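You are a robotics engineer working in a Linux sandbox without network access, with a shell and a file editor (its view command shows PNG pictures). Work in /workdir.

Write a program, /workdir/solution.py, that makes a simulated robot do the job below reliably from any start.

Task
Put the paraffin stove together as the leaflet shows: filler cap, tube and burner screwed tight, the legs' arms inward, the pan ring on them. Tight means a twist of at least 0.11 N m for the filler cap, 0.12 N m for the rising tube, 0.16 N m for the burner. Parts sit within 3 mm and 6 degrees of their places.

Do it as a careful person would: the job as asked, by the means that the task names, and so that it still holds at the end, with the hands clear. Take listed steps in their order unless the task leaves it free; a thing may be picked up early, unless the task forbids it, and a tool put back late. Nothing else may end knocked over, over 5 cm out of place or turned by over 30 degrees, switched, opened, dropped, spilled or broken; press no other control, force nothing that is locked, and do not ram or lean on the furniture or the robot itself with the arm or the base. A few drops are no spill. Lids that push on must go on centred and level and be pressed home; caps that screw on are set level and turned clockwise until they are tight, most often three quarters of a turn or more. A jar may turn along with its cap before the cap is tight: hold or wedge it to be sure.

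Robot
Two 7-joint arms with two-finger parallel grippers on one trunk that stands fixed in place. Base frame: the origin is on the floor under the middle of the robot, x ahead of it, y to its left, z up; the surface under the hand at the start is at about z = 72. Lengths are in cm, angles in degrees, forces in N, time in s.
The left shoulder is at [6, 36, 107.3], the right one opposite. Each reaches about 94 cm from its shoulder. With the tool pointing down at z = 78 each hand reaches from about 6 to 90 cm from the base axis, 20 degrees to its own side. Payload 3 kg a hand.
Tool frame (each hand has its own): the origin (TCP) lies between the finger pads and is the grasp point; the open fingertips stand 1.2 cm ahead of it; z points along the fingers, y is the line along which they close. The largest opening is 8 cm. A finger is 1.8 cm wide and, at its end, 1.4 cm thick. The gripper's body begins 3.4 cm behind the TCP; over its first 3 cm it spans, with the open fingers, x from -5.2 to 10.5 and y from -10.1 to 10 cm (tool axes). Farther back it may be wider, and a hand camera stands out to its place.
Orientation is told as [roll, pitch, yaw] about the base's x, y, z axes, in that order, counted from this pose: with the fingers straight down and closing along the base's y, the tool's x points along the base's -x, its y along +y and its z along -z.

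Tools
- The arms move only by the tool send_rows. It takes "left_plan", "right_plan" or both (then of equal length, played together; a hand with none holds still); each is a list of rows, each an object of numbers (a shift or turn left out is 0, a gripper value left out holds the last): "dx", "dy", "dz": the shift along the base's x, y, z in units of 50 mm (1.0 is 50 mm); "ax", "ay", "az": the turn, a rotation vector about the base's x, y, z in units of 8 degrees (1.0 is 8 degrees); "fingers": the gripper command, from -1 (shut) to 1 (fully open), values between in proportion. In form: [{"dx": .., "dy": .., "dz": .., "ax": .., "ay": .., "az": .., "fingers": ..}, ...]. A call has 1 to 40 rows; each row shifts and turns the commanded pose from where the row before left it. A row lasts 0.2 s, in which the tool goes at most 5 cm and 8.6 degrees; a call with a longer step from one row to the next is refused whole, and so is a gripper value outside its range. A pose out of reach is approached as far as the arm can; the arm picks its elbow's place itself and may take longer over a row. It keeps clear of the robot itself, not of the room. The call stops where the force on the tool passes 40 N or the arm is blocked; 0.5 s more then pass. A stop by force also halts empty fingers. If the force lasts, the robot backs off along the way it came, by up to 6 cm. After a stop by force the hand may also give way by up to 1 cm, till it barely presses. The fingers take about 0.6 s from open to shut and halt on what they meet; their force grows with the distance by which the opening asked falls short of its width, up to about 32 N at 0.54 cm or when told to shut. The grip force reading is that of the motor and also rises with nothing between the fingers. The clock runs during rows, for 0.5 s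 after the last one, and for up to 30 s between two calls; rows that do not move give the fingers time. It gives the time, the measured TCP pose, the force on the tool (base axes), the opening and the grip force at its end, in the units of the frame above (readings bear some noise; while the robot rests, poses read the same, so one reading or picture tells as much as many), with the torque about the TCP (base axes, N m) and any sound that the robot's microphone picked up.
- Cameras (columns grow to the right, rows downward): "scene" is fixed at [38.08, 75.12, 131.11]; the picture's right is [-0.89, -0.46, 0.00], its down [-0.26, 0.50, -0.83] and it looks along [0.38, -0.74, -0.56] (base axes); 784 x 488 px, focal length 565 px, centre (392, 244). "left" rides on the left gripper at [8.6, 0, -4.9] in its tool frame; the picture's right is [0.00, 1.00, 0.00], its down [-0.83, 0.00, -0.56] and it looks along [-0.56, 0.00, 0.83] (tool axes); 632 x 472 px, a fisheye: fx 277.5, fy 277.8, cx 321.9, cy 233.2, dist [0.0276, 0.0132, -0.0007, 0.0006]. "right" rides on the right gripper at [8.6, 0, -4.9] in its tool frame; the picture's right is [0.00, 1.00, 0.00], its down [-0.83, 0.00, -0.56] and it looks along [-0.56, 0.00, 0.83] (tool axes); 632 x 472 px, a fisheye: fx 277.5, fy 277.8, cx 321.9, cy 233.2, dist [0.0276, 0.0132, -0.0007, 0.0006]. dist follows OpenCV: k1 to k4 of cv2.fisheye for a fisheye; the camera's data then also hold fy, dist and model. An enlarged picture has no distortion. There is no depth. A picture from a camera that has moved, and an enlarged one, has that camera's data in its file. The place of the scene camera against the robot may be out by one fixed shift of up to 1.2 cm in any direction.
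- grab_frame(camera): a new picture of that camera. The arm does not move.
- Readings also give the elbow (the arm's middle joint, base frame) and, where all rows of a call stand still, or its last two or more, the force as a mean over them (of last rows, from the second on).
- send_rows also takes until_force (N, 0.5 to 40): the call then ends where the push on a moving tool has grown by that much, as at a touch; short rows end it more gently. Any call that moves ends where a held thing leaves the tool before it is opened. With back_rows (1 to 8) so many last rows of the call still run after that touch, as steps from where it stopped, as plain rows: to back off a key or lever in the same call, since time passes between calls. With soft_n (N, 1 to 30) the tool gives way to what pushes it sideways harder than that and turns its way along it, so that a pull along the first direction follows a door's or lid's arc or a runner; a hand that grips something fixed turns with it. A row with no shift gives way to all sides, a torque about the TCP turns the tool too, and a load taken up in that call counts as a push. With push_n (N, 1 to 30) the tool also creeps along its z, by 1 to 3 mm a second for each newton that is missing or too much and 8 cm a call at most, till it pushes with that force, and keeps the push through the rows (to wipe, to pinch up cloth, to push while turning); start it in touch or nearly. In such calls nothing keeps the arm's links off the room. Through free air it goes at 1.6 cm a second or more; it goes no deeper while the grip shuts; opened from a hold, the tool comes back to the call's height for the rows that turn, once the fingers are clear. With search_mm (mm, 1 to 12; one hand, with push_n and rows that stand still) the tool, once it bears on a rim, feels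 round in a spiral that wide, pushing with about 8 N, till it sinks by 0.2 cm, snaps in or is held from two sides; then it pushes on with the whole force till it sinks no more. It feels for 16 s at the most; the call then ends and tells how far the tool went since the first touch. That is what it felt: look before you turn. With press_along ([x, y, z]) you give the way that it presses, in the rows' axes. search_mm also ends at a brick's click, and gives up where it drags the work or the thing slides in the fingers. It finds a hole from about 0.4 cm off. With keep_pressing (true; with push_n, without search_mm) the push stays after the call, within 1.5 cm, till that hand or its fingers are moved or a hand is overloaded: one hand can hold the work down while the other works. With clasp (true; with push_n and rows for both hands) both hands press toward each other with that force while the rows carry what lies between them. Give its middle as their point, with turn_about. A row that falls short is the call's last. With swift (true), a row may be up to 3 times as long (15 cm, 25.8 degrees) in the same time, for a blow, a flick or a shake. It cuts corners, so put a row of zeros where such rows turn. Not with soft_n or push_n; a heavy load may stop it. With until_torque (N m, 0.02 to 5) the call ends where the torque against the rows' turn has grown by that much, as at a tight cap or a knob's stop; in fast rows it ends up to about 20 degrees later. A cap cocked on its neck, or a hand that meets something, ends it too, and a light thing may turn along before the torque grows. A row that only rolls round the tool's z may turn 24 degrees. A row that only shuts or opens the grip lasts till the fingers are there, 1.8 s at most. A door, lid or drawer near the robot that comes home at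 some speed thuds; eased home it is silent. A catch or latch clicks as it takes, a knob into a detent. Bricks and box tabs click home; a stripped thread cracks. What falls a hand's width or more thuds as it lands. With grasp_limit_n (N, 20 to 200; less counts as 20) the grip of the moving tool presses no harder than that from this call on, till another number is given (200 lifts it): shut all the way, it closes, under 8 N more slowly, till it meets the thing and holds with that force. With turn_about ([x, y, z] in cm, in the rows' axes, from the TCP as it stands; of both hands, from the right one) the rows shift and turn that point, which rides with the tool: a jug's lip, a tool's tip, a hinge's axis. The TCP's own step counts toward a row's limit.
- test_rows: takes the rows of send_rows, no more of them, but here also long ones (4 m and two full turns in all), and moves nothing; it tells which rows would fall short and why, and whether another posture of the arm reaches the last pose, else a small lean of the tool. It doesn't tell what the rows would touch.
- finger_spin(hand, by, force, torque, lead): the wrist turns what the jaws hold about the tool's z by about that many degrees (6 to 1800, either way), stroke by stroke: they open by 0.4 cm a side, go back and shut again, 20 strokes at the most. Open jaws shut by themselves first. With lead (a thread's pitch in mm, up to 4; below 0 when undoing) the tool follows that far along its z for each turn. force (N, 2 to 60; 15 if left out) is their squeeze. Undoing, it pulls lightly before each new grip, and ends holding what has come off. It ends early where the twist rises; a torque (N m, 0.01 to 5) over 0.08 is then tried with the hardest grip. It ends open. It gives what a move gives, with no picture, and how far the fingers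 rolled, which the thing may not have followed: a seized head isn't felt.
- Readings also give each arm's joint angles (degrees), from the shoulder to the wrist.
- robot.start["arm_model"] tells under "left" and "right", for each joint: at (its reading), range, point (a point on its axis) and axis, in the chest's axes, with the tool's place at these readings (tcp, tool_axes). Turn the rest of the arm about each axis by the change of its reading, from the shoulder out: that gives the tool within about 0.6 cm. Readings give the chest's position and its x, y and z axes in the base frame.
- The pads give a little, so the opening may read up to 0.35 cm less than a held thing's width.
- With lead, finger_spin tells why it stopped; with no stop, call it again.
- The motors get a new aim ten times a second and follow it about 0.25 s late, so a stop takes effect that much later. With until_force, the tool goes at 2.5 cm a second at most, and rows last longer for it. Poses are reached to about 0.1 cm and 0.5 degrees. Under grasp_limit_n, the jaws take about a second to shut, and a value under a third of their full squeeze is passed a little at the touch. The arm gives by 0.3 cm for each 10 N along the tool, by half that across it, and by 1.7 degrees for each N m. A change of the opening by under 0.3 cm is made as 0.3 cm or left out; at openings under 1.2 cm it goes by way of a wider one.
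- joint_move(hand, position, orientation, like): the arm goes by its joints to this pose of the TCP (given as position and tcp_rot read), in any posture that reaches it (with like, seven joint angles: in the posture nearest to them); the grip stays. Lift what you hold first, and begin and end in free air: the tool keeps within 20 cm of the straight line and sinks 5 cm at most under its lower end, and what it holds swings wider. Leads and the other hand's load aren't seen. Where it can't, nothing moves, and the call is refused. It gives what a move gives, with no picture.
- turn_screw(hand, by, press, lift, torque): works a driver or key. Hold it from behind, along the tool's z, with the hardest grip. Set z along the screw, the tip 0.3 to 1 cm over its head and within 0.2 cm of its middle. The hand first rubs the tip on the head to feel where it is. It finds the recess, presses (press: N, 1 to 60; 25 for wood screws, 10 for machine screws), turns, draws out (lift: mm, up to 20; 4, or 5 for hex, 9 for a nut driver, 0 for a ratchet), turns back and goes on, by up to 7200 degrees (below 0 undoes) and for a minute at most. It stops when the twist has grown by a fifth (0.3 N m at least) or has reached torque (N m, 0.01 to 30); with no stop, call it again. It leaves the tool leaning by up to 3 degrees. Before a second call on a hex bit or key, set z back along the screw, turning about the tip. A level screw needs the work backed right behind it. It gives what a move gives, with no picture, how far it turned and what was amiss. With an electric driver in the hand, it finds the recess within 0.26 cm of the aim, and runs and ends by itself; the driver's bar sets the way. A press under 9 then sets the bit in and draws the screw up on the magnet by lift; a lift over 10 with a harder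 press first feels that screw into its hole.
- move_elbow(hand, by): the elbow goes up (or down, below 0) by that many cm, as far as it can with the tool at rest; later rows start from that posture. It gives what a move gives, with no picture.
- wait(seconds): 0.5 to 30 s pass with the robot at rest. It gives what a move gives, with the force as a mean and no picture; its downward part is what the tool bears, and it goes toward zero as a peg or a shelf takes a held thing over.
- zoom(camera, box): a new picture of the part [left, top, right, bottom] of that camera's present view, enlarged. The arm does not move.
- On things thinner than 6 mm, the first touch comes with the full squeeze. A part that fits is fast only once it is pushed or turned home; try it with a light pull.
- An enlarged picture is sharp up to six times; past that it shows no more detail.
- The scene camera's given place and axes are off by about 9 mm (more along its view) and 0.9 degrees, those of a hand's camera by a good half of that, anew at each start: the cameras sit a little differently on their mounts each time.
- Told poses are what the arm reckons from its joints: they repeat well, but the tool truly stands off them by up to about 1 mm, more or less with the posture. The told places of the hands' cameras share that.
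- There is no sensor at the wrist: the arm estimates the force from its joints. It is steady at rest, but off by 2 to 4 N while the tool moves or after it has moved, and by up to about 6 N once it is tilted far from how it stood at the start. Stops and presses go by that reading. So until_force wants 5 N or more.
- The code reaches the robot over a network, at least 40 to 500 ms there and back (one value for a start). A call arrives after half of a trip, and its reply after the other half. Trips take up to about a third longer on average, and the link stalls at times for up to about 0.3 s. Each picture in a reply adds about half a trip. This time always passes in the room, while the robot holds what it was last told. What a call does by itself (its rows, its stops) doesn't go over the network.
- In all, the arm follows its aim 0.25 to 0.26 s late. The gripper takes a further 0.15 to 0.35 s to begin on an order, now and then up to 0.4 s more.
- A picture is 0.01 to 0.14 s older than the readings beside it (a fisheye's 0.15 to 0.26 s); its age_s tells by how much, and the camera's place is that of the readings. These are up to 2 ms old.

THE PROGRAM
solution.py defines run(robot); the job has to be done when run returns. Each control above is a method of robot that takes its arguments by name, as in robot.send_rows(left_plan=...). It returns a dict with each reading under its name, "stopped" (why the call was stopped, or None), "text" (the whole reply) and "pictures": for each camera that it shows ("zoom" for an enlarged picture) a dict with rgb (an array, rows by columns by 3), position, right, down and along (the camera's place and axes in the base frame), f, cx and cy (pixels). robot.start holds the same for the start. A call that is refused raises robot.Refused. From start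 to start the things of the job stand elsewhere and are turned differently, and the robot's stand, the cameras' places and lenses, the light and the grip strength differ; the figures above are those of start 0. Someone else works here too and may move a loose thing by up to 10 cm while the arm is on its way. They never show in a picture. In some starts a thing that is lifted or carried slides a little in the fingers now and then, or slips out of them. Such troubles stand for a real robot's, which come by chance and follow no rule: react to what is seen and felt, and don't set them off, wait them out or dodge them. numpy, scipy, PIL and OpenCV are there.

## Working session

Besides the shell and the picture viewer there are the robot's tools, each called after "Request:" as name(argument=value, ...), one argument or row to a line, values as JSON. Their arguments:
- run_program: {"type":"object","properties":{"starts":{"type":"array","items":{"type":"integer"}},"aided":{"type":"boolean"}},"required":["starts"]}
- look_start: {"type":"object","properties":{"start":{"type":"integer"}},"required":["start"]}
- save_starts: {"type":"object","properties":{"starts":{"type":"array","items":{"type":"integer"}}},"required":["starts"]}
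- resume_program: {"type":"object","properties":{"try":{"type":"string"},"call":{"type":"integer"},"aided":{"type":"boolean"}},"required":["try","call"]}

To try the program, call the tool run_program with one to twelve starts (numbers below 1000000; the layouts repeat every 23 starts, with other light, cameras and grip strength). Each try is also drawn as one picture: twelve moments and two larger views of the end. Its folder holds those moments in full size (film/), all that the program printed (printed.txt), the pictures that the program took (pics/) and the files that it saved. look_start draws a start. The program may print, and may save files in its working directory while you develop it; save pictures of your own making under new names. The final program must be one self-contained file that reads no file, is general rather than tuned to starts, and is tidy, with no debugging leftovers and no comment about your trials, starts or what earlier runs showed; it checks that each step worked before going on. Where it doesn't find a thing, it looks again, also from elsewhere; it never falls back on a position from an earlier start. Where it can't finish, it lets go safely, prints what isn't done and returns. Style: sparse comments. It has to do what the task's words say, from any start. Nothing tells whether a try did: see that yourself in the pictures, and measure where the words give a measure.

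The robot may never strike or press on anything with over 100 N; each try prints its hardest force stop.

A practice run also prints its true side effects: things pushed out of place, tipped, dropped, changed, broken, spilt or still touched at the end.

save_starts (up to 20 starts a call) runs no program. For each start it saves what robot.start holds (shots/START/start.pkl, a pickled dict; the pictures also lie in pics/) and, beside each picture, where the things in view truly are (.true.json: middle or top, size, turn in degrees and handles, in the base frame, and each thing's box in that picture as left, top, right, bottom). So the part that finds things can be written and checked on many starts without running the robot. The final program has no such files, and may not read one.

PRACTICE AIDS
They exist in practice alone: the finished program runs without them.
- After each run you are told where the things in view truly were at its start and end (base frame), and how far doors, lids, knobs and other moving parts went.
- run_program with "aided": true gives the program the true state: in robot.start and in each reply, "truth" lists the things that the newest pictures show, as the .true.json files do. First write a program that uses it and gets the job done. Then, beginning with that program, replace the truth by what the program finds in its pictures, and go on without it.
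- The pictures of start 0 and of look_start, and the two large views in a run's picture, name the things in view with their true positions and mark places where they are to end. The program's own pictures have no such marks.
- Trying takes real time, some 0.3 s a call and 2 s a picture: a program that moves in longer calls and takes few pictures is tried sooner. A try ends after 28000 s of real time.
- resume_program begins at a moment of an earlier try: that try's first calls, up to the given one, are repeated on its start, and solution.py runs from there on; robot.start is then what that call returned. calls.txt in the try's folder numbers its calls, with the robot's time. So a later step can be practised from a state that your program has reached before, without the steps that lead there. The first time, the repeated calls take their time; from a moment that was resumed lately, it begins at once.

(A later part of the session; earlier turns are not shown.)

```bash
cd /workdir/dev; cat p5_plan.py p6_bench.py
```

```text
# ---------------------------------------------------------------- choosing grips and ways

SCREWED = ("filler cap", "rising tube", "burner")
BITES = {"filler cap": (0.7, 2.13), "rising tube": (1.8, 2.13), "spirit cup": (0.7, 4.4), "burner": (3.0, 4.2),
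         "inner cap": (0.7, 2.5), "outer cap": (1.0, 3.6)}
STEEP = [10, -10, 0]
LEANING, SLANTED, CROSSWISE = ([tilt * way for tilt in tilts for way in (1, -1)] for tilts in (
    (18, 26, 31, 36), (42, 48, 52), (62, 69, 74, 90, 106, 111, 118, 132, 138, 159)))
TILTS = STEEP + LEANING + SLANTED + CROSSWISE + [180]
PAD_CORNERS = np.array([(x, 0, 1.25) for x in (-0.88, 0.88)])
BACK_OFF = 5.0
LET_GO = 0.9
SPIN_RADIUS = 12.6

Plan = collections.namedtuple("Plan", "cost side grip width start goal")


def holds(name):
    """Where the fingers may take a thing: a frame whose y is the closing line, the width there and a cost."""
    if name in SMALL:
        lengthwise = [pose(middle(name), LYING @ rot(EZ * turn)) for turn in (90, 270)]
        return [(pose((0, 0, BITES[name][0])), BITES[name][1], 0.0)] + [(T, 2 * T[2, 3], 1.5) for T in lengthwise]
    if name == "pan ring":
        return [(flat(0, 5.6, 0.4, turn), 1.41, 0.0) for turn in (0, 180)]
    if name == "tank":
        return ([(S @ flat(out, 0, 2.8, turn), 1.1, out) for S in SOCKETS for out in (0.28, 0.8) for turn in (0, 180)]
                + [(flat(*FILLER_AT, z, turn), 2.2, 4.0) for z in (7.75, 8.05) for turn in range(0, 360, 30)])
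    across_arm = [(-1.45, 15.25, 3.9, 0), (-1.45, 15.6, 3.9, 1.5)]
    across_shaft = [(0, z, 1, 3 + abs(z - 9) / 6) for z in (3, 5.5, 8, 10.5, 12.9)]
    return [(flat(x, 0, z, turn), width, cost) for turn in (90, 270) for x, z, width, cost in across_arm + across_shaft]


def spins(name, T):
    """The poses that the thing can't be told from, as far as their y is level."""
    if name not in SMALL and name != "pan ring":
        return [T]
    if abs(T[2, 2]) < 0.99:
        return [T @ flat(0, 0, 0, heading(T[2, :2]) + a) for a in (0, 180)]
    return [T @ flat(0, 0, 0, a) for a in range(0, 360, 30 if PROFILES[name][0] == 12 else 15)]


def skews(name, T):
    """The poses into which closing fingers turn the lying tube, if they come down askew."""
    turns = (20, -20) if name == "rising tube" and abs(T[2, 2]) < 0.5 else ()
    return [S for turn in turns for S in spins(name, turned(T, apply(T, middle(name)), EZ * turn))]


def hand_boxes(opening, swept=0.0):
    boxes = [((-3.2, -10.3, -11), (3.2, 10.3, -3.4)), ((0, -2.4, -9.2), (11.3, 2.4, -3.9)),
             ((-5.4, -3, -9), (0, 3, -4.3)), ((-5, -5, -25), (5, 5, -9))]
    finger = (1.1, 1.0, 2.7, -3.4, -1.8), (1.0, 0.7, 2.1, -1.8, -0.6), (0.88, 0, 1.45, -0.6, 1.25)
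    for x, near, far, back, tip in finger:
        boxes += [((-x, opening / 2 + near, back), (x, opening / 2 + far, tip)),
                  ((-x, -opening / 2 - far, back), (x, -opening / 2 - near, tip))]
    return np.array(boxes) - [(0, 0, swept), (0, 0, 0)]


def fingertips(opening):
    across = [side * (opening / 2 + y) for side in (1, -1) for y in (0.6, 1.3)]
    return np.array(list(itertools.product((-0.8, 0, 0.8), across, (0, 1.2))))


def box_gaps(T, boxes, cloud):
    local = np.float32(apply(inv(T), cloud))
    local = local[((local > boxes[:, 0].min(0) - 3) & (local < boxes[:, 1].max(0) + 3)).all(1), None]
    outside = np.maximum(np.maximum(np.float32(boxes[:, 0]) - local, local - np.float32(boxes[:, 1])), 0)
    return np.sqrt((outside * outside).sum(-1).min(0, initial=9.0))


class Room:
    """The table and a cloud of points on all that a hand must keep clear of."""

    def __init__(self, cloud):
        self.cloud, self.tree = cloud, cKDTree(cloud)
        self.roof = cKDTree(cloud[cloud[:, 2] > TABLE + 4.1, :2])

    def overhangs(self, P):
        """Whether something juts out over points near the table, so that lifting them would hook it."""
        return self.roof.query(P[P[:, 2] < TABLE + 1.8, :2])[0].min(initial=9.0) < 0.3

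    def gaps(self, side, T, boxes):
        """Clearance of the forearm and of each of the hand's boxes, from the things and from the table."""
        joint = T[:3, 3] - 20.7 * T[:3, 2]
        length, way = wrist(side, T[:3, 3], T[:3, 2])
        across = np.cross(way, T[:3, 2])
        joint = joint + 8.8 * way
        rise = 0.5 * np.sqrt(max(0.0, 1 - (length / FULL_REACH) ** 2))
        forearm = unit(unit(SHOULDERS[side] - joint) + EZ * rise)
        balls = np.array([joint + a * forearm + b * across for a in (0, 8, 16, 24) for b in (-4, 4)])
        things = np.r_[self.tree.query(balls)[0].min() - 6, box_gaps(T, boxes, self.cloud)]
        lowest = apply(T, boxes.mean(1))[:, 2] - (boxes[:, 1] - boxes[:, 0]) / 2 @ abs(T[2, :3])
        return things, np.r_[balls[:, 2].min() - 6, lowest] - TABLE

    def cost(self, side, T, boxes):
        """How awkward a pose is for the arm; infinite where it can't be taken."""
        (length, way), back = wrist(side, T[:3, 3], T[:3, 2]), SHOULDERS[side] - T[:3, 3]
        low, high = ROLL_RANGE[side]
        spare, play = FULL_REACH - length, min(roll_of(side, T) - low, high - roll_of(side, T))
        wrist_flips = angle(back, -T[:3, 2]) < 8 or way[:2] @ unit(back[:2]) < 0.3
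        if spare < 0.5 or play < 0 or wrist_flips:
            return np.inf
        things, table = self.gaps(side, T, boxes)
        if min(things[:5].min(), table[:5].min()) < 0.5 or min(things.min(), table.min()) < 0.08:
            return np.inf
        near = np.r_[np.minimum(things, table)[:5] / 2.5, things[5:] / 0.8]
        crowding = 2 * (np.clip(1 - near, 0, 1) ** 2).sum()
        stretch = 2 * max(0, 1 - spare / 6) ** 2 + max(0, 1.5 - spare)
        roll = max(0, 1 - play / 50) ** 2 + abs(roll_of(side, T)) / 400
        return crowding + stretch + roll + (angle(T[:3, 2], -EZ) / 45) ** 2


def raised(name, grip, T):
    """The grip, moved up just enough for the fingertips to clear what the thing rests on in the pose T."""
    floor = max(TABLE, apply(T, MESHES[name].V)[:, 2].min())
    height = apply(T @ grip, PAD_CORNERS)[:, 2].min() - floor
    return shifted(grip, T[2, :3] * max(0.0, (0.17 if name in SMALL else 0.12) - height))


def plans(name, T, goals, room, tilts=TILTS, riders=()):
    """The ways to take a thing at T and put it at one of the goals, best first."""
    if name != "tank" and room.overhangs(apply(T, MESHES[name].cloud)):
        return []
    found, own = [], np.concatenate([MESHES[name].cloud, *riders])
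    square, askew, ends = spins(name, T), skews(name, T), [S for goal in goals for S in spins(name, goal)]
    flattest = 0.4 if T[2, 2] < -0.7 else 0.55
    for (hold, width, extra), tilt in itertools.product(holds(name), tilts):
        grip = hold @ pose(R=rot(EY * tilt) @ DOWN)
        starts = square if extra else square + askew
        from_above = [[S for S in poses if (S @ grip)[2, 2] < -flattest] for poses in (starts, ends)]
        if not all(from_above):
            continue
        for poses in from_above:
            grip = raised(name, grip, poses[0])
        if box_gaps(grip, hand_boxes(width + 0.6, BACK_OFF), own).min() < 0.12:
            continue
        taking, leaving = hand_boxes(width + 1.4, BACK_OFF), hand_boxes(width + LET_GO, BACK_OFF)
        uncovered = [S for S in from_above[0] if not room.overhangs(apply(S @ grip, fingertips(width)))]
        for side in SHOULDERS:
            picks = [(room.cost(side, S @ grip, taking) + angle(S[:3, 2], T[:3, 2]) / 7, S) for S in uncovered]
            picks = [p for p in picks if p[0] < np.inf]
            places = [(room.cost(side, S @ grip, leaving), S) for S in from_above[1]] if picks else []
            pairs = [(a + b + abs(roll_of(side, A @ grip) - roll_of(side, B @ grip)) / 300, A, B)
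                     for a, A in sorted(picks, key=first)[:4] for b, B in sorted(places, key=first)[:4] if b < np.inf]
            found += [Plan(cost + extra + 0.5 * bool(tilt % 90), side, grip, width, A, B)
                      for cost, A, B in sorted(pairs, key=first)[:2]]
    return sorted(found, key=first)


def strain(side, P):
    """By how much an arm with its fingers straight down would reach past its easy range at the points P."""
    return np.maximum(norm(P[..., :2] - SHOULDERS[side][:2], axis=-1) - 73, 0)


def view_pose(point, distance, elevation, azimuth):
    """The tool's pose from which its camera looks straight at a point."""
    R = rot(EZ * azimuth) @ rot(EY * (elevation - 55.8)) @ DOWN
    return pose(np.array(point) - R @ (distance * np.array([-0.562, 0, 0.827]) + (8.6, 0, -4.9)), R)


# ---------------------------------------------------------------- what is known of the table

THINGS = ("tank", "holder") + ORDER
PARKED = {"left": pose((40, 40, 104), DOWN), "right": pose((40, -40, 104), DOWN)}
OUTLOOKS = [[(76, 33, 74, 0), (76, 3, 74, -12), (76, -28, 74, 0)],
            [(72, 44, 70, 20), (72, 18, 66, -25), (72, -12, 66, 25), (72, -38, 70, -20)],
            [(80, 26, 62, 25), (66, 26, 84, 0), (66, 0, 84, -20), (80, -4, 62, 30), (66, -24, 84, 0)]]
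SURE = collections.defaultdict(lambda: 0.6, {"tank": 0.52, "holder": 0.5, "pan ring": 0.5})
THREAD = {"filler cap": 0.45, "rising tube": 0.5, "burner": 0.5}


class Trouble(Exception):
    """A step didn't go as planned; it may be tried again."""


def extent(name):
    return min(norm(MESHES[name].V - middle(name), axis=1).max(), 8.5)


def aligned(name, goal, T):
    """The goal, turned about its axis to match T where the thing is round."""
    M = inv(goal) @ T
    return goal if name in LEGS else goal @ flat(0, 0, 0, heading((M[0, 0] + M[1, 1], M[1, 0] - M[0, 1])))


def alike(name, A, B):
    """Whether a thing takes up the same space at two poses, each of which may be None."""
    if A is B or A is None or B is None:
        return A is B
    return cKDTree(apply(A, MESHES[name].cloud)).query(apply(B, MESHES[name].cloud))[0].max() < 0.8


def in_place(name, T, goal):
    off = inv(goal) @ T
    if name in LEGS:
        return norm(off[:2, 3]) < 0.55 and abs(off[2, 3]) < 0.35 and norm(rotvec(off)) < 12
    return norm(off[:2, 3]) < 0.22 and abs(off[2, 3]) < 0.22 and angle(off[:3, 2], EZ) < 6


def fit_standing_leg(T, views, blockers):
    """Fits a leg that stands in a slot, where it may lean a few degrees any way."""
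    mesh, pivot, ticks = MESHES[LEGS[0]], apply(T, (0, 0, 1.3)), np.arange(-4.5, 4.6, 0.25)
    leans = np.array(list(itertools.product(ticks, ticks[6:-6], [0]))) @ T[:3, :3].T
    probe = Probe(mesh.near(LEG_TOP, 5), T, views[0], 0, blockers)
    if len(probe.P) < 12:
        return T, 0.0
    uv = views[0].project(pivot + (probe.P - pivot) @ rot(-leans))
    width = max(1.0, 0.04 * views[0].scale(apply(T, LEG_TOP)))
    step = norm(views[0].sample(uv + width * probe.normal) - views[0].sample(uv - width * probe.normal), axis=-1)
    match = (step ** 2 / (step ** 2 + 150)).mean(1).reshape(len(ticks), -1)
    peaks = np.flatnonzero(match == ndimage.maximum_filter(match, 3))
    guesses = [turned(T, pivot, leans[k]) for k in sorted(peaks, key=lambda k: -match.flat[k])[:5]]
    return best_fit(mesh, guesses, views, (0.1, 0.1, 0.06, 1, 1, 2), blockers)


class Bench:
    def __init__(self, robot):
        readings = dict(robot.start)
        self.arms = {side: Arm(robot, side, readings) for side in SHOULDERS}
        self.loose, self.mounted, self.held, self.propped = {}, {}, None, None
        self.bare = np.zeros(GRID.shape[:2], bool)
        self.leaflet = 0.0, flat(GRID[-1, 0, 0], 0, TABLE)
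        self.lost_at, self.upset, self.rounds = [], set(), 0
        self.recent = collections.deque(maxlen=21)

    def poses(self):
        known = dict(self.loose)
        if "tank" in known:
            known.update({name: known["tank"] @ T for name, T in self.mounted.items()})
        return known

    def missing(self):
        return [name for name in THINGS if name not in self.loose and name not in self.mounted
                and not (self.held and self.held.name == name)]

    def forget(self, name):
        for leg in LEGS:
            if name == "holder" and self.in_holder(leg):
                del self.loose[leg]
        if name in self.loose:
            self.lost_at.append(self.loose.pop(name)[:2, 3])

    def lose(self, name, T):
        """Notes that a part may have fallen from the pose T."""
        self.upset.add(name)
        self.lost_at.append(T[:2, 3])

    def in_holder(self, name):
        return name in LEGS and name in self.loose and "holder" in self.loose and self.loose[name][2, 2] > 0.95 and any(
            norm(apply(self.loose["holder"], S[:3, 3]) - self.loose[name][:3, 3]) < 1 for S in SLOTS)

    def free_slots(self):
        slots = [self.loose["holder"] @ S for S in SLOTS if "holder" in self.loose]
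        feet = [self.loose[leg][:3, 3] for leg in LEGS if leg in self.loose]
        return [S for S in slots if all(norm(S[:3, 3] - foot) > 1.5 for foot in feet)]

    def slot_poses(self):
        return [S @ flat(0, 0, 0, turn) for S in self.free_slots() for turn in (0, 180)]

    def seats(self, name):
        tank = self.loose["tank"]
        if name not in LEGS:
            return [tank @ pose(SEATS[name])]
        return [tank @ S for S in SOCKETS
                if all(norm((S - self.mounted[leg])[:2, 3]) > 2 for leg in LEGS if leg in self.mounted)]

    def resting_seats(self, name):
        """Where a part comes to rest when it is set on the stove."""
        return [shifted(S, EZ * THREAD.get(name, 0)) for S in self.seats(name)]

    def room(self, *without):
        board = np.array([(0.55 * h, y, h) for h in range(0, 28) for y in range(-70, 50)], float)
        return Room(np.concatenate([apply(self.leaflet[1], board)] + [
            apply(T, MESHES[name].cloud) for name, T in self.poses().items() if name not in without]))

    def blockers(self, arm, name, table=True):
        faces = [arm.blockers()]
        if self.held and self.held.name != name:
            faces.append(MESHES[self.held.name].faces_at(self.held.T))
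        return faces + [MESHES[other].faces_at(T) for other, T in self.poses().items() if table and other != name]

    def region(self):
        """The cells of the grid where the stove's things may be."""
        return (GRID[..., 1] > -52) & ((apply(inv(self.leaflet[1]), GRID)[..., 0] < -1.5) | (self.leaflet[0] < 0.3))

    def margin(self):
        """For each cell of the grid, how far it lies inside the usable part of the table."""
        labels, _ = ndimage.label(ndimage.binary_opening(self.bare, iterations=3))
        top = np.argwhere(labels == np.bincount(labels[labels > 0]).argmax())
        inside = cv2.fillConvexPoly(np.zeros(labels.shape, np.uint8), cv2.convexHull(np.int32(top[:, ::-1])), 1) > 0
        return ndimage.distance_transform_edt(inside & self.region()) * CELL

    # moving about

    def way(self, arm, goal, opening, lowest):
        """Two corners that take the hand up, across and down to the goal, as low as is safe."""
        room, boxes, start = self.room(), hand_boxes(opening), arm.aim
        base = max(start[2, 3], goal[2, 3], lowest)
        for level in base + np.arange(0, 25, 1.5):
            A, B = (shifted(T, EZ * (level - T[2, 3])) for T in (start, goal))
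            if all(self.passes(room, arm, T, boxes) for T in arm.between(A, B, 1.5, 10)):
                return A, B
        raise Trouble("there is no clear way")

    def passes(self, room, arm, T, boxes):
        if min(gaps.min() for gaps in room.gaps(arm.side, T, boxes)) < 0.9:
            return False
        if not self.held or self.held.arm is not arm:
            return True
        load = apply(T @ self.held.H, MESHES[self.held.name].cloud[::3])
        return load[:, 2].min() > TABLE + 0.9 and room.tree.query(load, distance_upper_bound=1.0)[0].min() > 0.9

    def park(self, arm):
        if norm(arm.aim[:3, 3] - PARKED[arm.side][:3, 3]) > 2:
            self.move(arm, PARKED[arm.side], 8, TABLE + 24)

    def make_room(self, arm):
        self.park(next(other for other in self.arms.values() if other is not arm))

    def reaches(self, arm, *targets):
        self.make_room(arm)
        return arm.can_reach(*targets)

    def travel(self, arm, goal, opening=None, lowest=0.0):
        self.make_room(arm)
        self.move(arm, goal, opening, lowest)

    def move(self, arm, goal, opening, lowest):
        A, B = self.way(arm, goal, max(arm.opening, opening or 0), lowest)
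        stopped = arm.go(A, step=2.5) if norm(A - arm.aim) > 0.1 else None
        C = shifted(goal, EZ * (np.clip(TABLE + 21, goal[2, 3], B[2, 3]) - goal[2, 3]))
        stopped = stopped or arm.go(B, C, opening=opening, step=3)
        stopped = stopped or (arm.go(goal, step=1.5, until_force=15) if C[2, 3] > goal[2, 3] + 0.01 else None)
        off = inv(goal) @ arm.T
        if stopped or norm(off[:3, 3]) > 0.8 or norm(rotvec(off)) > 3:
            self.lost_at.append(arm.T[:2, 3])
            raise Trouble(stopped or f"the {arm.side} hand fell short")

    # looking

    def inspect(self, arm, name, T, spread, search=0.6):
        """Looks closely at a thing near the pose T; returns its pose and how well that matches."""
        blockers = self.blockers(arm, name)
        if name in LEGS and T[2, 2] > 0.95:
            return fit_standing_leg(T, [arm.look(apply(T, LEG_TOP), 3.8), arm.look(apply(T, (0, 0, 4.5)), 3)], blockers)
        view = arm.look(apply(T, middle(name)), extent(name) + 0.4 + search)
        return fit(MESHES[name], T, [view], spread, blockers, search)

    def survey(self, wanted=THINGS):
        """Looks where things were lost, then all over the table from ever new places. True if all were found."""
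        def absent():
            return [name for name in self.missing() if name in wanted]

        self.recent.clear()
        for place in self.lost_at[-3:]:
            for elevation, azimuth in ((77, 0), (62, 35), (62, -35)):
                if absent():
                    self.scan(place, elevation, azimuth)
        self.lost_at.clear()
        for _ in OUTLOOKS:
            if not absent():
                break
            for x, y, elevation, azimuth in OUTLOOKS[self.rounds % len(OUTLOOKS)]:
                if absent() or not self.rounds:
                    self.scan((x, y), elevation, azimuth)
            self.rounds += 1
            self.upset.update(absent())
        return not absent()

    def scan(self, place, elevation=74, azimuth=0, arm=None):
        """Checks the known things in a wide picture and looks for the others. Tells whether anything has changed."""
        point = np.array([*np.clip(place, (66, -40), (80, 44)), TABLE])
        arm = self.held.arm if self.held else arm or self.arms["left" if point[1] > -2 else "right"]
        outlooks = [view_pose(point, 42, lower, azimuth) for lower in range(elevation, 40, -3)]
        outlooks = [T for T in outlooks if wrist(arm.side, T[:3, 3], T[:3, 2])[0] < 69]
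        if not outlooks:
            return False
        self.travel(arm, outlooks[0], None if self.held else 8, TABLE + 24)
        seen, before = Overview(arm.look(point, 26), np.concatenate(self.blockers(arm, None, False))), dict(self.loose)
        self.bare |= seen.bare_table()
        if self.leaflet[0] < 0.6:
            self.leaflet = max(self.leaflet, seen.leaflet_foot(), key=first)
        seen.cover(self.poses())
        for name, T in before.items():
            on_table = apply(T, MESHES[name].V)[:, 2].min() < TABLE + 0.5 and name != self.propped
            if name in self.loose and on_table and seen.share_seen(name, T) > (0.5 if name == "tank" else 0.7):
                rating, _, there = seen.refit(name, T)
                if rating < 0.22 or norm(apply(there, middle(name)) - apply(T, middle(name))) > 0.45:
                    self.forget(name)
        for group in (["tank"], ["holder"], ["pan ring"], SMALL, LEGS):
            seen.cover(self.poses())
            self.identify(arm, seen, [name for name in group if name in self.missing()])
            if group == ["holder"]:
                self.check_slots(arm, seen)
                self.check_stove(seen)
                self.check_seats(arm, seen)
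        if self.missing():
            self.recent.append((seen.view.picture, seen.view.T, seen.fingers))
        else:
            self.lost_at.clear()
        return not all(alike(name, self.loose.get(name), before.get(name)) for name in THINGS)

    def overviews(self):
        """The wide pictures of the last survey."""
        for picture, T, fingers in self.recent:
            seen = Overview(View(picture, T), fingers)
            seen.cover(self.poses())
            yield seen

    def identify(self, arm, seen, names):
        names = names[:1] if names and names[0] in LEGS else names
        guesses = [g for name in names for g in seen.guesses(name, name in self.upset, self.region()) if g[0] > 0.25]
        guesses.sort(key=first, reverse=True)
        while guesses:
            centre = apply(guesses[0][2], middle(guesses[0][1]))
            close = [norm((apply(T, middle(name)) - centre)[:2]) < 2.5 for _, name, T in guesses]
            rivals = list(itertools.compress(guesses, close))[:8]
            if names == ["tank"]:
                rivals = [(0, "tank", rivals[0][2] @ flat(0, 0, 0, turn)) for turn in (0, 120, 240)]
            view, rated = arm.look(centre, max(extent(name) for _, name, _ in rivals) + 1.2), []
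            for _, name, T in rivals:
                tilt = 0 if abs(T[2, 2]) > 0.9 or name in LEGS else 3
                riders = [MESHES[part].faces_at(T @ S) for part, S in self.mounted.items() if name == "tank"]
                spread = 0.3, 0.3, 0.02 + tilt / 50, tilt, tilt, 8
                T, score = fit(MESHES[name], T, [view], spread, seen.blockers(name) + riders, 0.4)
                rated.append((score * (1 + seen.contrast(name, T)), score, name, T))
            _, score, name, T = max(rated, key=first)
            if score > SURE[name]:
                self.loose[name] = way_up(name, T, view)
                seen.cover(self.poses())
            guesses = [g for g, c in zip(guesses, close) if not c and g[1] not in self.loose]

    def check_slots(self, arm, seen):
        """Looks for missing legs in the holder."""
        for S in self.free_slots():
            names = [name for name in LEGS if name in self.missing()]
            if names and seen.view.inside(seen.view.project(apply(S, LEG_TOP)), 30):
                view = arm.look(apply(S, middle(names[0])), 8.5)
                T, score = max((fit_standing_leg(S @ flat(0, 0, 0, turn), [view], seen.blockers(names[0]))
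                                for turn in (0, 180)), key=second)
                if score > SURE[names[0]] and not seen.lacks(names[0], T, 0):
                    self.loose[names[0]] = T
                    seen.cover(self.poses())

    def check_stove(self, seen):
        """Notes the parts that have come off the stove."""
        if "tank" in self.loose and seen.share_seen("tank", self.loose["tank"]) > 0.5:
            for name, T in self.poses().items():
                if name in self.mounted and name in TINTS and seen.lacks(name, T, 0.7):
                    del self.mounted[name]
                    self.lose(name, T)

    def check_seats(self, arm, seen):
        """Looks whether the part that was lost has come to sit on the stove."""
        due = next((name for name in ORDER if name not in self.mounted), None)
        for name in LEGS if due in LEGS else [due]:
            for seat in self.resting_seats(name) if name in self.upset and "tank" in self.loose else ():
                if name in self.missing() and seen.view.inside(seen.view.project(seat[:3, 3]), 60):
                    self.find_on(arm, name, seat, "tank", 0.72)

    def find_on(self, arm, name, seat, base, sure):
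        """Looks for a part at a seat and notes how it sits there; False if it isn't seen."""
        T, score = self.inspect(arm, name, seat, (0.15, 0.15, 0.06, 2, 2, 6 if name in SCREWED[:2] else 0), 0.4)
        if score >= sure and base == "tank" and in_place(name, T, seat):
            self.mounted[name] = inv(self.loose["tank"]) @ (T if name in LEGS else aligned(name, seat, T))
        elif score >= sure:
            self.loose[name] = T
        return score >= sure
```

```bash
cd /workdir/dev; cat p7_hands.py
```

```text
# ---------------------------------------------------------------- taking and placing

ENTRY = {"filler cap": 0.45, "rising tube": 0.5, "spirit cup": 1.3, "burner": 0.5, "inner cap": 0.8, "outer cap": 1.3,
         "pan ring": 0.8, **dict.fromkeys(LEGS, 3.0)}
RECEIVER = {"spirit cup": "rising tube", "burner": "rising tube", "inner cap": "burner", "outer cap": "burner"}
NUDGES = ((0, 0), (0, 0), (0.16, 0), (-0.16, 0), (0, 0.14), (0, -0.14))


class Held:
    """A thing in a hand. H is its pose in the tool's frame; base is what it goes on, or None for the table."""

    def __init__(self, arm, name, T, goal=None, base=None):
        self.arm, self.name, self.H, self.width = arm, name, inv(arm.T) @ T, arm.opening
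        self.goal, self.base, self.tries, self.lifted = goal, base, 0, False

    @property
    def T(self):
        return self.arm.T @ self.H


def slips(name, H, up):
    """Poses into which a thing may have slid or sagged from the pose H in the fingers."""
    if name == "pan ring":
        pivot = min(apply(H, MESHES[name].cloud), key=norm)
        return [turned(H, pivot, unit(np.cross(up, H[:3, 3])) * sag + EY * turn)
                for sag in range(-3, 19, 3) for turn in (0, 6, -6, 12, -12)]
    drops = (0, 0.6, 1.2, 1.8) if name in LEGS else (0, 0.5)
    turns = (0, 5, -5, 12, -12) if name in LEGS else (0, 7, -7, 15, -15, 25, -25)
    return [turned(shifted(H, -up * drop), np.zeros(3), EY * turn) for drop in drops for turn in turns]


def fit_held_leg(H, views, blockers):
    """Fits a leg in the fingers. Its foot is taken to be the first clear edge on the way down its middle."""
    mesh, view = MESHES[LEGS[0]], views[0]
    H = fit(mesh.near(LEG_TOP, 13), H, views, (0.03, 0.08, 0.03, 1.5, 0.1, 1), blockers)[0]
    H = max((fit(mesh.near(LEG_TOP, 3), H @ pose(EZ * up), views[1:], (0.3, 0.02, 0.3, 0, 1, 0), blockers, search)
             for up, search in ((0, 0), (0, 0.4), (0.35, 0), (-0.35, 0))), key=second)[0]
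    x, y, _ = apply(inv(H), view.eye)
    face = np.array([0.5 * np.sign(x), 0, 0] if abs(x) > abs(y) else [0, 0.2 * np.sign(y), 0])
    line = apply(H, face + np.outer(np.arange(4, -4, -0.02), EZ))
    colour = view.sample(view.project(line[:, None] + np.outer((-0.07, 0, 0.07), EY))).mean(1)
    colour = np.log(colour + 8)
    colour = ndimage.gaussian_filter1d(colour - 0.7 * colour.mean(1, keepdims=True), 1, axis=0)
    slope = norm(colour[4:] - colour[:-4], axis=1)
    ends = np.flatnonzero((slope > 0.11) & (slope == ndimage.maximum_filter1d(slope, 9)))
    if len(ends):
        foot, ray = apply(H, face), unit(line[ends[0] + 2] - view.eye)
        seen = view.eye + np.outer(np.arange(5, 35, 0.01), ray)
        H = swung(H, np.zeros(3), foot, seen[abs(norm(seen, axis=1) - norm(foot)).argmin()])
    return fit(mesh, H, views, (0.03, 0.05, 0.03, 1, 0.1, 1), blockers)


class Hands(Bench):
    def choose(self, name, goals, tilts=TILTS):
        return self.first_reachable(plans(name, self.loose[name], goals, self.room(name), tilts))

    def first_reachable(self, options):
        for plan in options[:14]:
            arm, pick, place = self.arms[plan.side], plan.start @ plan.grip, plan.goal @ plan.grip
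            level = max(pick[2, 3], place[2, 3]) + 5
            if self.reaches(arm, shifted(pick, -BACK_OFF * pick[:3, 2]), pick,
                            *(shifted(T, EZ * (level - T[2, 3])) for T in (pick, place)), place):
                return plan
        return None

    def take(self, name, plan, base=None):
        """Grips the thing as planned; False if anything turns out to have been moved."""
        arm, pick = self.arms[plan.side], plan.start @ plan.grip
        if self.scan(apply(plan.start, middle(name))[:2], arm=arm) or self.missing():
            return False
        self.travel(arm, shifted(pick, -BACK_OFF * pick[:3, 2]), min(plan.width + 1.6, 8), TABLE + 22)
        T, score = self.locate(arm, name, self.loose[name], pick[:3, 3])
        T = min(spins(name, T) + skews(name, T), key=lambda S: norm(rotvec(inv(S) @ plan.start)))
        if score < SURE[name] or norm(apply(T, plan.grip[:3, 3]) - pick[:3, 3]) > 1.0:
            self.forget(name)
            return False
        self.loose[name] = T
        pick = T @ raised(name, plan.grip, T)
        stopped = (arm.go(shifted(pick, -2.5 * pick[:3, 2]), step=1.5, until_force=12)
                   or arm.go(pick, step=0.4, until_force=10))
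        if stopped and norm(arm.T[:3, 3] - pick[:3, 3]) > 0.25:
            self.withdraw(arm)
            self.forget(name)
            raise Trouble(f"the fingers met something beside the {name}")
        if not stopped:
            arm.settle(pick)
        if name in LEGS and T[2, 2] < 0.5:
            arm.go(shifted(arm.aim, -0.4 * EZ), step=0.1, until_force=6)
            arm.go(shifted(arm.aim, 0.05 * EZ))
        arm.grip(0, grasp_limit_n=200)
        if not -0.4 < arm.opening - plan.width < 0.25:
            self.release(arm)
            self.forget(name)
            raise Trouble(f"the fingers missed the {name}")
        self.held = Held(arm, name, T, plan.goal, base)
        self.held.H[1, 3] -= apply(self.held.H, plan.grip[:3, 3])[1]
        if name != "tank":
            del self.loose[name]
        return True

    def locate(self, arm, name, T, spot):
        """The exact pose of a loose thing, seen from just above the spot where it is to be gripped."""
        if name == "tank":
            view = arm.look((spot + T[:3, 3]) / 2 + EZ, 7)
            return fit(MESHES[name], T, [view], (0.3, 0.3, 0.06, 0, 0, 2), self.blockers(arm, name), 0.5)
        if name in LEGS and T[2, 2] < 0.95:
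            return fit(MESHES[name], T, [arm.look(spot, 7)], (0.3, 0.3, 0.04, 0, 0, 2), self.blockers(arm, name), 0.5)
        tilt = 0 if abs(T[2, 2]) > 0.999 else 3
        return self.inspect(arm, name, T, (0.4, 0.4, 0.06, tilt, tilt, 6 if tilt or name in SCREWED[:2] else 0))

    def withdraw(self, arm):
        arm.go(shifted(arm.aim, -BACK_OFF * arm.aim[:3, 2]), step=1.5)

    def release(self, arm):
        arm.grip(min(arm.opening + LET_GO, 8))
        if self.held and self.held.arm is arm:
            self.held = None
        self.withdraw(arm)

    def free_fingers(self):
        """Opens a hand that was left gripping something that it isn't carrying."""
        for arm in self.arms.values():
            if arm.opening > 0.2 and arm.squeeze > 10 and not (self.held and self.held.arm is arm):
                self.release(arm)

    def check_hold(self):
        held = self.held
        if held and (held.arm.opening < held.width - min(0.7, held.width / 2) or held.arm.squeeze < 5):
            self.held = None
            self.lose(held.name, held.T)
            raise Trouble(f"the {held.name} slipped out of the fingers")

    def measure(self):
        """Sees how the held thing sits in the fingers."""
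        self.check_hold()
        held, arm, name = self.held, self.held.arm, self.held.name
        mesh, to_tool = MESHES[name], inv(arm.T)
        blockers = [apply(to_tool, faces) for faces in self.blockers(arm, name)]

        def views(*balls):
            return [View(arm.look(apply(held.T, point), radius).picture, arm.mount) for point, radius in balls]

        def refit(H, spread, search):
            return fit_held_leg(H, seen, blockers) if name in LEGS else fit(mesh, H, seen, spread, blockers, search)

        seen = views(((0, 0, 1.5), 3.5), (LEG_TOP, 3.8)) if name in LEGS else views((middle(name), extent(name) + 0.8))
        H, score = refit(held.H, (0.15, 0.08, 0.12, 1, 2, 1), 0.3)
        if score < (0.88 if name in LEGS else 0.78):
            H, score = max([(H, score + 0.02)] + [refit(S, (0.3, 0.1, 0.3, 3, 4, 3), 0.5 * (name != "pan ring"))
                                                  for S in slips(name, held.H, to_tool[:3, 2])], key=second)
        if score < SURE[name]:
            held.tries += len(NUDGES) // 2
            raise Trouble(f"the {name} can't be made out in the fingers")
        held.H = H

    def sight(self, arm, goal, base, part=None):
        """Looks at the spot that takes a part; returns the goal as it is seen now, or None if its base has gone."""
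        for name, radius in ((part or base, 3.2), (base, 9)):
            T, spot = self.poses()[name], goal[:3, 3] + EZ * (2.3 if goal[2, 3] < TABLE + 4 else -0.5)
            if radius > 5:
                spot = apply(T, middle(name))
            found, score = fit(MESHES[name].near(apply(inv(T), spot), radius + 0.5), T, [arm.look(spot, radius + 0.5)],
                               (0.3, 0.3, 0.06, 0, 0, 0.3 if radius < 5 else 1.5), self.blockers(arm, name), 0.45)
            if score > (0.55 if radius < 5 else 0.45):
                change = found @ inv(T)
                self.loose[base] = change @ self.loose[base]
                return change @ goal
        self.forget(base)
        return None

    def lift(self):
        """Raises the gripped thing. A leg is first set upright, so that it doesn't jam in its slot."""
        held, arm, T = self.held, self.held.arm, self.held.T
        start, height, slot = arm.aim, 4 if held.name == "pan ring" else 1.5, None
        if held.name in LEGS and T[2, 2] > 0.95:
            slot = next((S for S in self.free_slots() if norm((S - T)[:3, 3]) < 1), None)
            pivot = apply(T, (0, 0, 1.3))
            start, height = swung(start, pivot, pivot + T[:3, 2], pivot + EZ), 3.6
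        stopped = arm.go(start, shifted(start, EZ * height), step=0.5)
        if stopped or (slot is not None and self.sight(arm, slot, "holder") is None):
            self.check_hold()
            arm.go(start, step=0.2, until_force=6)
            self.release(arm)
            self.lose(held.name, held.T)
            raise Trouble(f"the {held.name} didn't come away cleanly")
        held.lifted = True
        if held.name == "pan ring":
            self.measure()

    def carry(self, goal, height):
        self.travel(self.held.arm, shifted(goal, EZ * height) @ inv(self.held.H))

    def lower(self, goal):
        """Lowers the held thing straight onto the goal; returns by how much it stays above it."""
        held, arm, gap = self.held, self.held.arm, np.inf
        for limit in (6, 8, 10):
            stopped = arm.go(shifted(arm.aim, -EZ * (held.T[2, 3] - goal[2, 3] + 0.15)), step=0.12, until_force=limit)
            self.check_hold()
            before, gap = gap, held.T[2, 3] - goal[2, 3]
            if not stopped or gap < 0.1 or gap > before - 0.05:
                break
        return gap

    def suitable(self, goals):
        """The pose, of those that are as good as the goals, that suits the present grip best."""
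        held, room = self.held, self.room()
        arm, boxes, rated = held.arm, hand_boxes(held.width + LET_GO, BACK_OFF), []
        for goal in goals:
            if held.name not in LEGS and abs(goal[2, 2]) > 0.99:
                choices = spins(held.name, aligned(held.name, goal, held.T))
            else:
                choices = spins(held.name, goal)
            for S in choices:
                tool = shifted(S, EZ * 0.15) @ inv(held.H)
                change = norm(rotvec(inv(held.goal) @ S)) / 30 + norm((held.goal - S)[:3, 3]) / 5
                rated.append((room.cost(arm.side, tool, boxes) + change, S, tool))
        for cost, S, tool in sorted(rated, key=first)[:6]:
            if cost < np.inf and arm.can_reach(shifted(tool, EZ * 5), tool):
                return S
        return None

    def set_down(self, goal):
        name, arm = self.held.name, self.held.arm
        self.carry(goal, 1.2)
        self.measure()
        goal = aligned(name, goal, self.held.T)
        arm.go(shifted(goal, EZ * 0.5) @ inv(self.held.H), step=0.5, turn=4)
        self.lower(goal)
        T = pose((*self.held.T[:2, 3], goal[2, 3]), goal[:3, :3])
        self.release(arm)
        self.loose[name], score = self.locate(arm, name, T, T[:3, 3])
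        if score < SURE[name]:
            self.forget(name)

    def insert(self, goal):
        held, arm, name, base = self.held, self.held.arm, self.held.name, self.held.base
        self.carry(goal, ENTRY[name] + 1.5)
        goal = self.sight(arm, goal, base, RECEIVER.get(name))
        if goal is None:
            raise Trouble(f"the {base} isn't where it was")
        planned = goal @ inv(held.H)
        self.measure()
        goal = aligned(name, goal, held.T)
        if norm(rotvec(inv(planned) @ goal @ inv(held.H))) > 8:
            raise Trouble(f"the {name} has turned in the fingers")
        across = unit(arm.T[:3, 1] * (1, 1, 0))
        nudge = np.array(NUDGES[(held.tries - 1) % len(NUDGES)]) @ [np.cross(across, EZ), across]
        above = shifted(goal, nudge + EZ * (ENTRY[name] + 0.4)) @ inv(held.H)
        arm.go(shifted(above, EZ * 0.6), above, step=0.4, turn=3)
        arm.settle(above)
        gap = self.lower(goal)
        if gap > (0.7 if name in LEGS else 0.25):
            arm.go(shifted(above, EZ), step=0.6)
            raise Trouble(f"the {name} didn't go home")
        self.release(arm)
        if not self.find_on(arm, name, goal, base, SURE[name] - 0.05):
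            self.lose(name, goal)
            raise Trouble(f"the {name} isn't where it was put")

    def deliver(self):
        """Tries once to put the held thing where it is to go; after many tries, puts it aside."""
        held = self.held
        held.tries += 1
        if not held.lifted:
            self.lift()
        if self.lost_at and not self.missing():
            self.scan(self.lost_at.pop())
        if not self.survey([held.base or "tank"]):
            raise Trouble(f"the {held.base or 'tank'} isn't found")
        if held.base == "tank":
            goals = self.resting_seats(held.name)
        elif held.base == "holder":
            goals = self.slot_poses()
        elif held.tries == 1:
            goals = [held.goal]
        else:
            turns = [R for posture in postures(held.name, True) for R in posture[::2]]
            goals = [resting(held.name, R, *spot) for spot in self.spots(held.name, held.T) for R in turns]
        goal = self.suitable(goals) if held.tries <= len(NUDGES) + 1 else None
        if goal is not None:
            held.goal = goal
            return self.insert(goal) if held.base else self.set_down(goal)
        if held.base is None and held.tries > 1:
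            return self.abandon()
        held.base, held.tries = "holder" if held.name in LEGS and held.base == "tank" else None, 1

    def spots(self, name, here, shun=None):
        """Free places on the table for a thing, the handiest first."""
        P, radius = GRID[::4, ::4], min(extent(name), 6.5)
        others = np.concatenate([apply(T, MESHES[other].cloud) for other, T in self.poses().items() if other != name]
                                + ([] if shun is None else [shun]))
        gap = cKDTree(others[:, :2]).query(P[..., :2])[0]
        tall = cKDTree(others[others[:, 2] > TABLE + 4.5, :2]).query(P[..., :2])[0]
        reach = np.minimum(*(strain(side, P) + strain(side, self.loose["tank"][:3, 3]) for side in SHOULDERS))
        crowding = np.maximum(5.5 + radius - gap, 0) + np.maximum(11.5 - tall, 0) / 4
        cost = norm(P - here[:3, 3], axis=-1) / 10 + reach + crowding
        cost[(gap < radius + 2.5) | (self.margin()[::4, ::4] < radius + 3)] = np.inf
        for _ in range(6):
            best = np.unravel_index(cost.argmin(), cost.shape)
            if cost[best] < np.inf:
                yield P[best][:2]
            cost[norm(P - P[best], axis=-1) < 5] = np.inf

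    def stopovers(self, name, shun):
        """Resting poses from which a thing can be put in its place, with their bases, the best first."""
        room, seats, here, rated = self.room(name), self.resting_seats(name), self.loose[name], []
        fallen, side = here[2, 2] < 0.7, rot(EX * 90 * np.sign(here[2, 1])) if name in LEGS else LYING
        turns = [rot(EZ * turn) @ side for turn in range(0, 360, 30) if abs(here[2, 2]) < 0.7]
        if name in LEGS:
            for S in self.slot_poses():
                onward = plans(name, S, seats, room)
                if onward or fallen:
                    rated.append((onward[0].cost - 20 if onward else -10, S, "holder"))
            seats = seats + self.slot_poses()
        elif here[2, 2] < -0.7:
            return self.tumbles(name, shun)
        elif name != "rising tube" or not fallen:
            turns.append(np.eye(3))
        for (rank, spot), R in itertools.product(enumerate(self.spots(name, here, shun)), turns):
            T = resting(name, R, *spot)
            onward = plans(name, T, seats, room, STEEP if R[2, 2] > 0.7 else SLANTED)
            if onward or shun is not None:
                rated.append((rank / 2 + (onward[0].cost if onward else 30), T, None))
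        return sorted(rated, key=first)[:30]

    def tumbles(self, name, shun):
        """For a part that is upside down: poses just over the table from which it falls on its side or base."""
        room, here, rated = self.room(name), self.loose[name], []
        for rank, spot in enumerate(self.spots(name, here, shun)):
            rated.append((30 + rank, resting(name, UPSIDE_DOWN, *spot), None))
            goals = [flat(*spot, TABLE + 3.9, turn) @ pose(R=rot(EY * 95)) @ pose(-middle(name))
                     for turn in range(0, 360, 20)]
            rated += [(rank / 2 + plan.cost, plan.goal, None) for plan in plans(name, here, goals, room)[:3]]
        return sorted(rated, key=first)

    def shift(self, name, shun=None):
        """Starts to put a thing where, and how, it is easier to take. False if there is no way to."""
        here = self.loose[name]
        for _, T, base in self.stopovers(name, shun) if plans(name, here, [here], self.room(name)) else ():
            plan = self.choose(name, [T])
            if plan:
                self.take(name, plan, base)
                return True
        return False

    def put_down_here(self):
        if self.held:
            held, arm = self.held, self.held.arm
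            arm.go(shifted(arm.aim, -EZ * (arm.aim[2, 3] - TABLE)), step=0.3, until_force=7)
            arm.grip(min(arm.opening + 1.5, 8))
            self.release(arm)
            self.lose(held.name, held.T)

    def abandon(self):
        """Lowers the held thing, however it hangs, onto a free place."""
        held, room, boxes = self.held, self.room(), hand_boxes(self.held.width + 1.5)
        goals = [resting(held.name, rot(EZ * turn) @ held.T[:3, :3], *spot)
                 for spot in self.spots(held.name, held.T) for turn in range(0, 360, 30)]
        for height in (2, 4, 7, 10):
            costs = [room.cost(held.arm.side, shifted(goal, EZ * height) @ inv(held.H), boxes) for goal in goals]
            if min(costs, default=np.inf) < np.inf:
                self.carry(goals[np.argmin(costs)], height)
                break
        self.put_down_here()

    def lay_flat(self, name, T):
        """Pinches a part that leans at about the pose T and lets it settle elsewhere; False if it can't be got at."""
        tipped = [R @ rot(EZ * 20) for R in postures(name, True)[0][::8]]
        goals = [shifted(resting(name, R, *spot), 1.5 * EZ) for spot in self.spots(name, T) for R in tipped]
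        plan = self.first_reachable([p for p in plans(name, T, goals, self.room()) if name not in LEGS or p.width < 2])
        if not plan:
            return False
        arm, pick = self.arms[plan.side], plan.start @ plan.grip
        self.travel(arm, shifted(pick, -BACK_OFF * pick[:3, 2]), plan.width + 1.8, TABLE + 22)
        if arm.go(shifted(pick, pick[:3, 2]), step=0.25, until_force=7):
            arm.go(shifted(arm.aim, -0.15 * pick[:3, 2]))
        arm.grip(0, grasp_limit_n=200)
        self.held = Held(arm, name, plan.start)
        try:
            if arm.opening < 0.1 or arm.go(shifted(arm.aim, 4 * EZ), step=0.4, until_force=10):
                raise Trouble(f"the {name} couldn't be lifted")
            self.carry(plan.goal, 3)
        finally:
            self.put_down_here()
        return True
```

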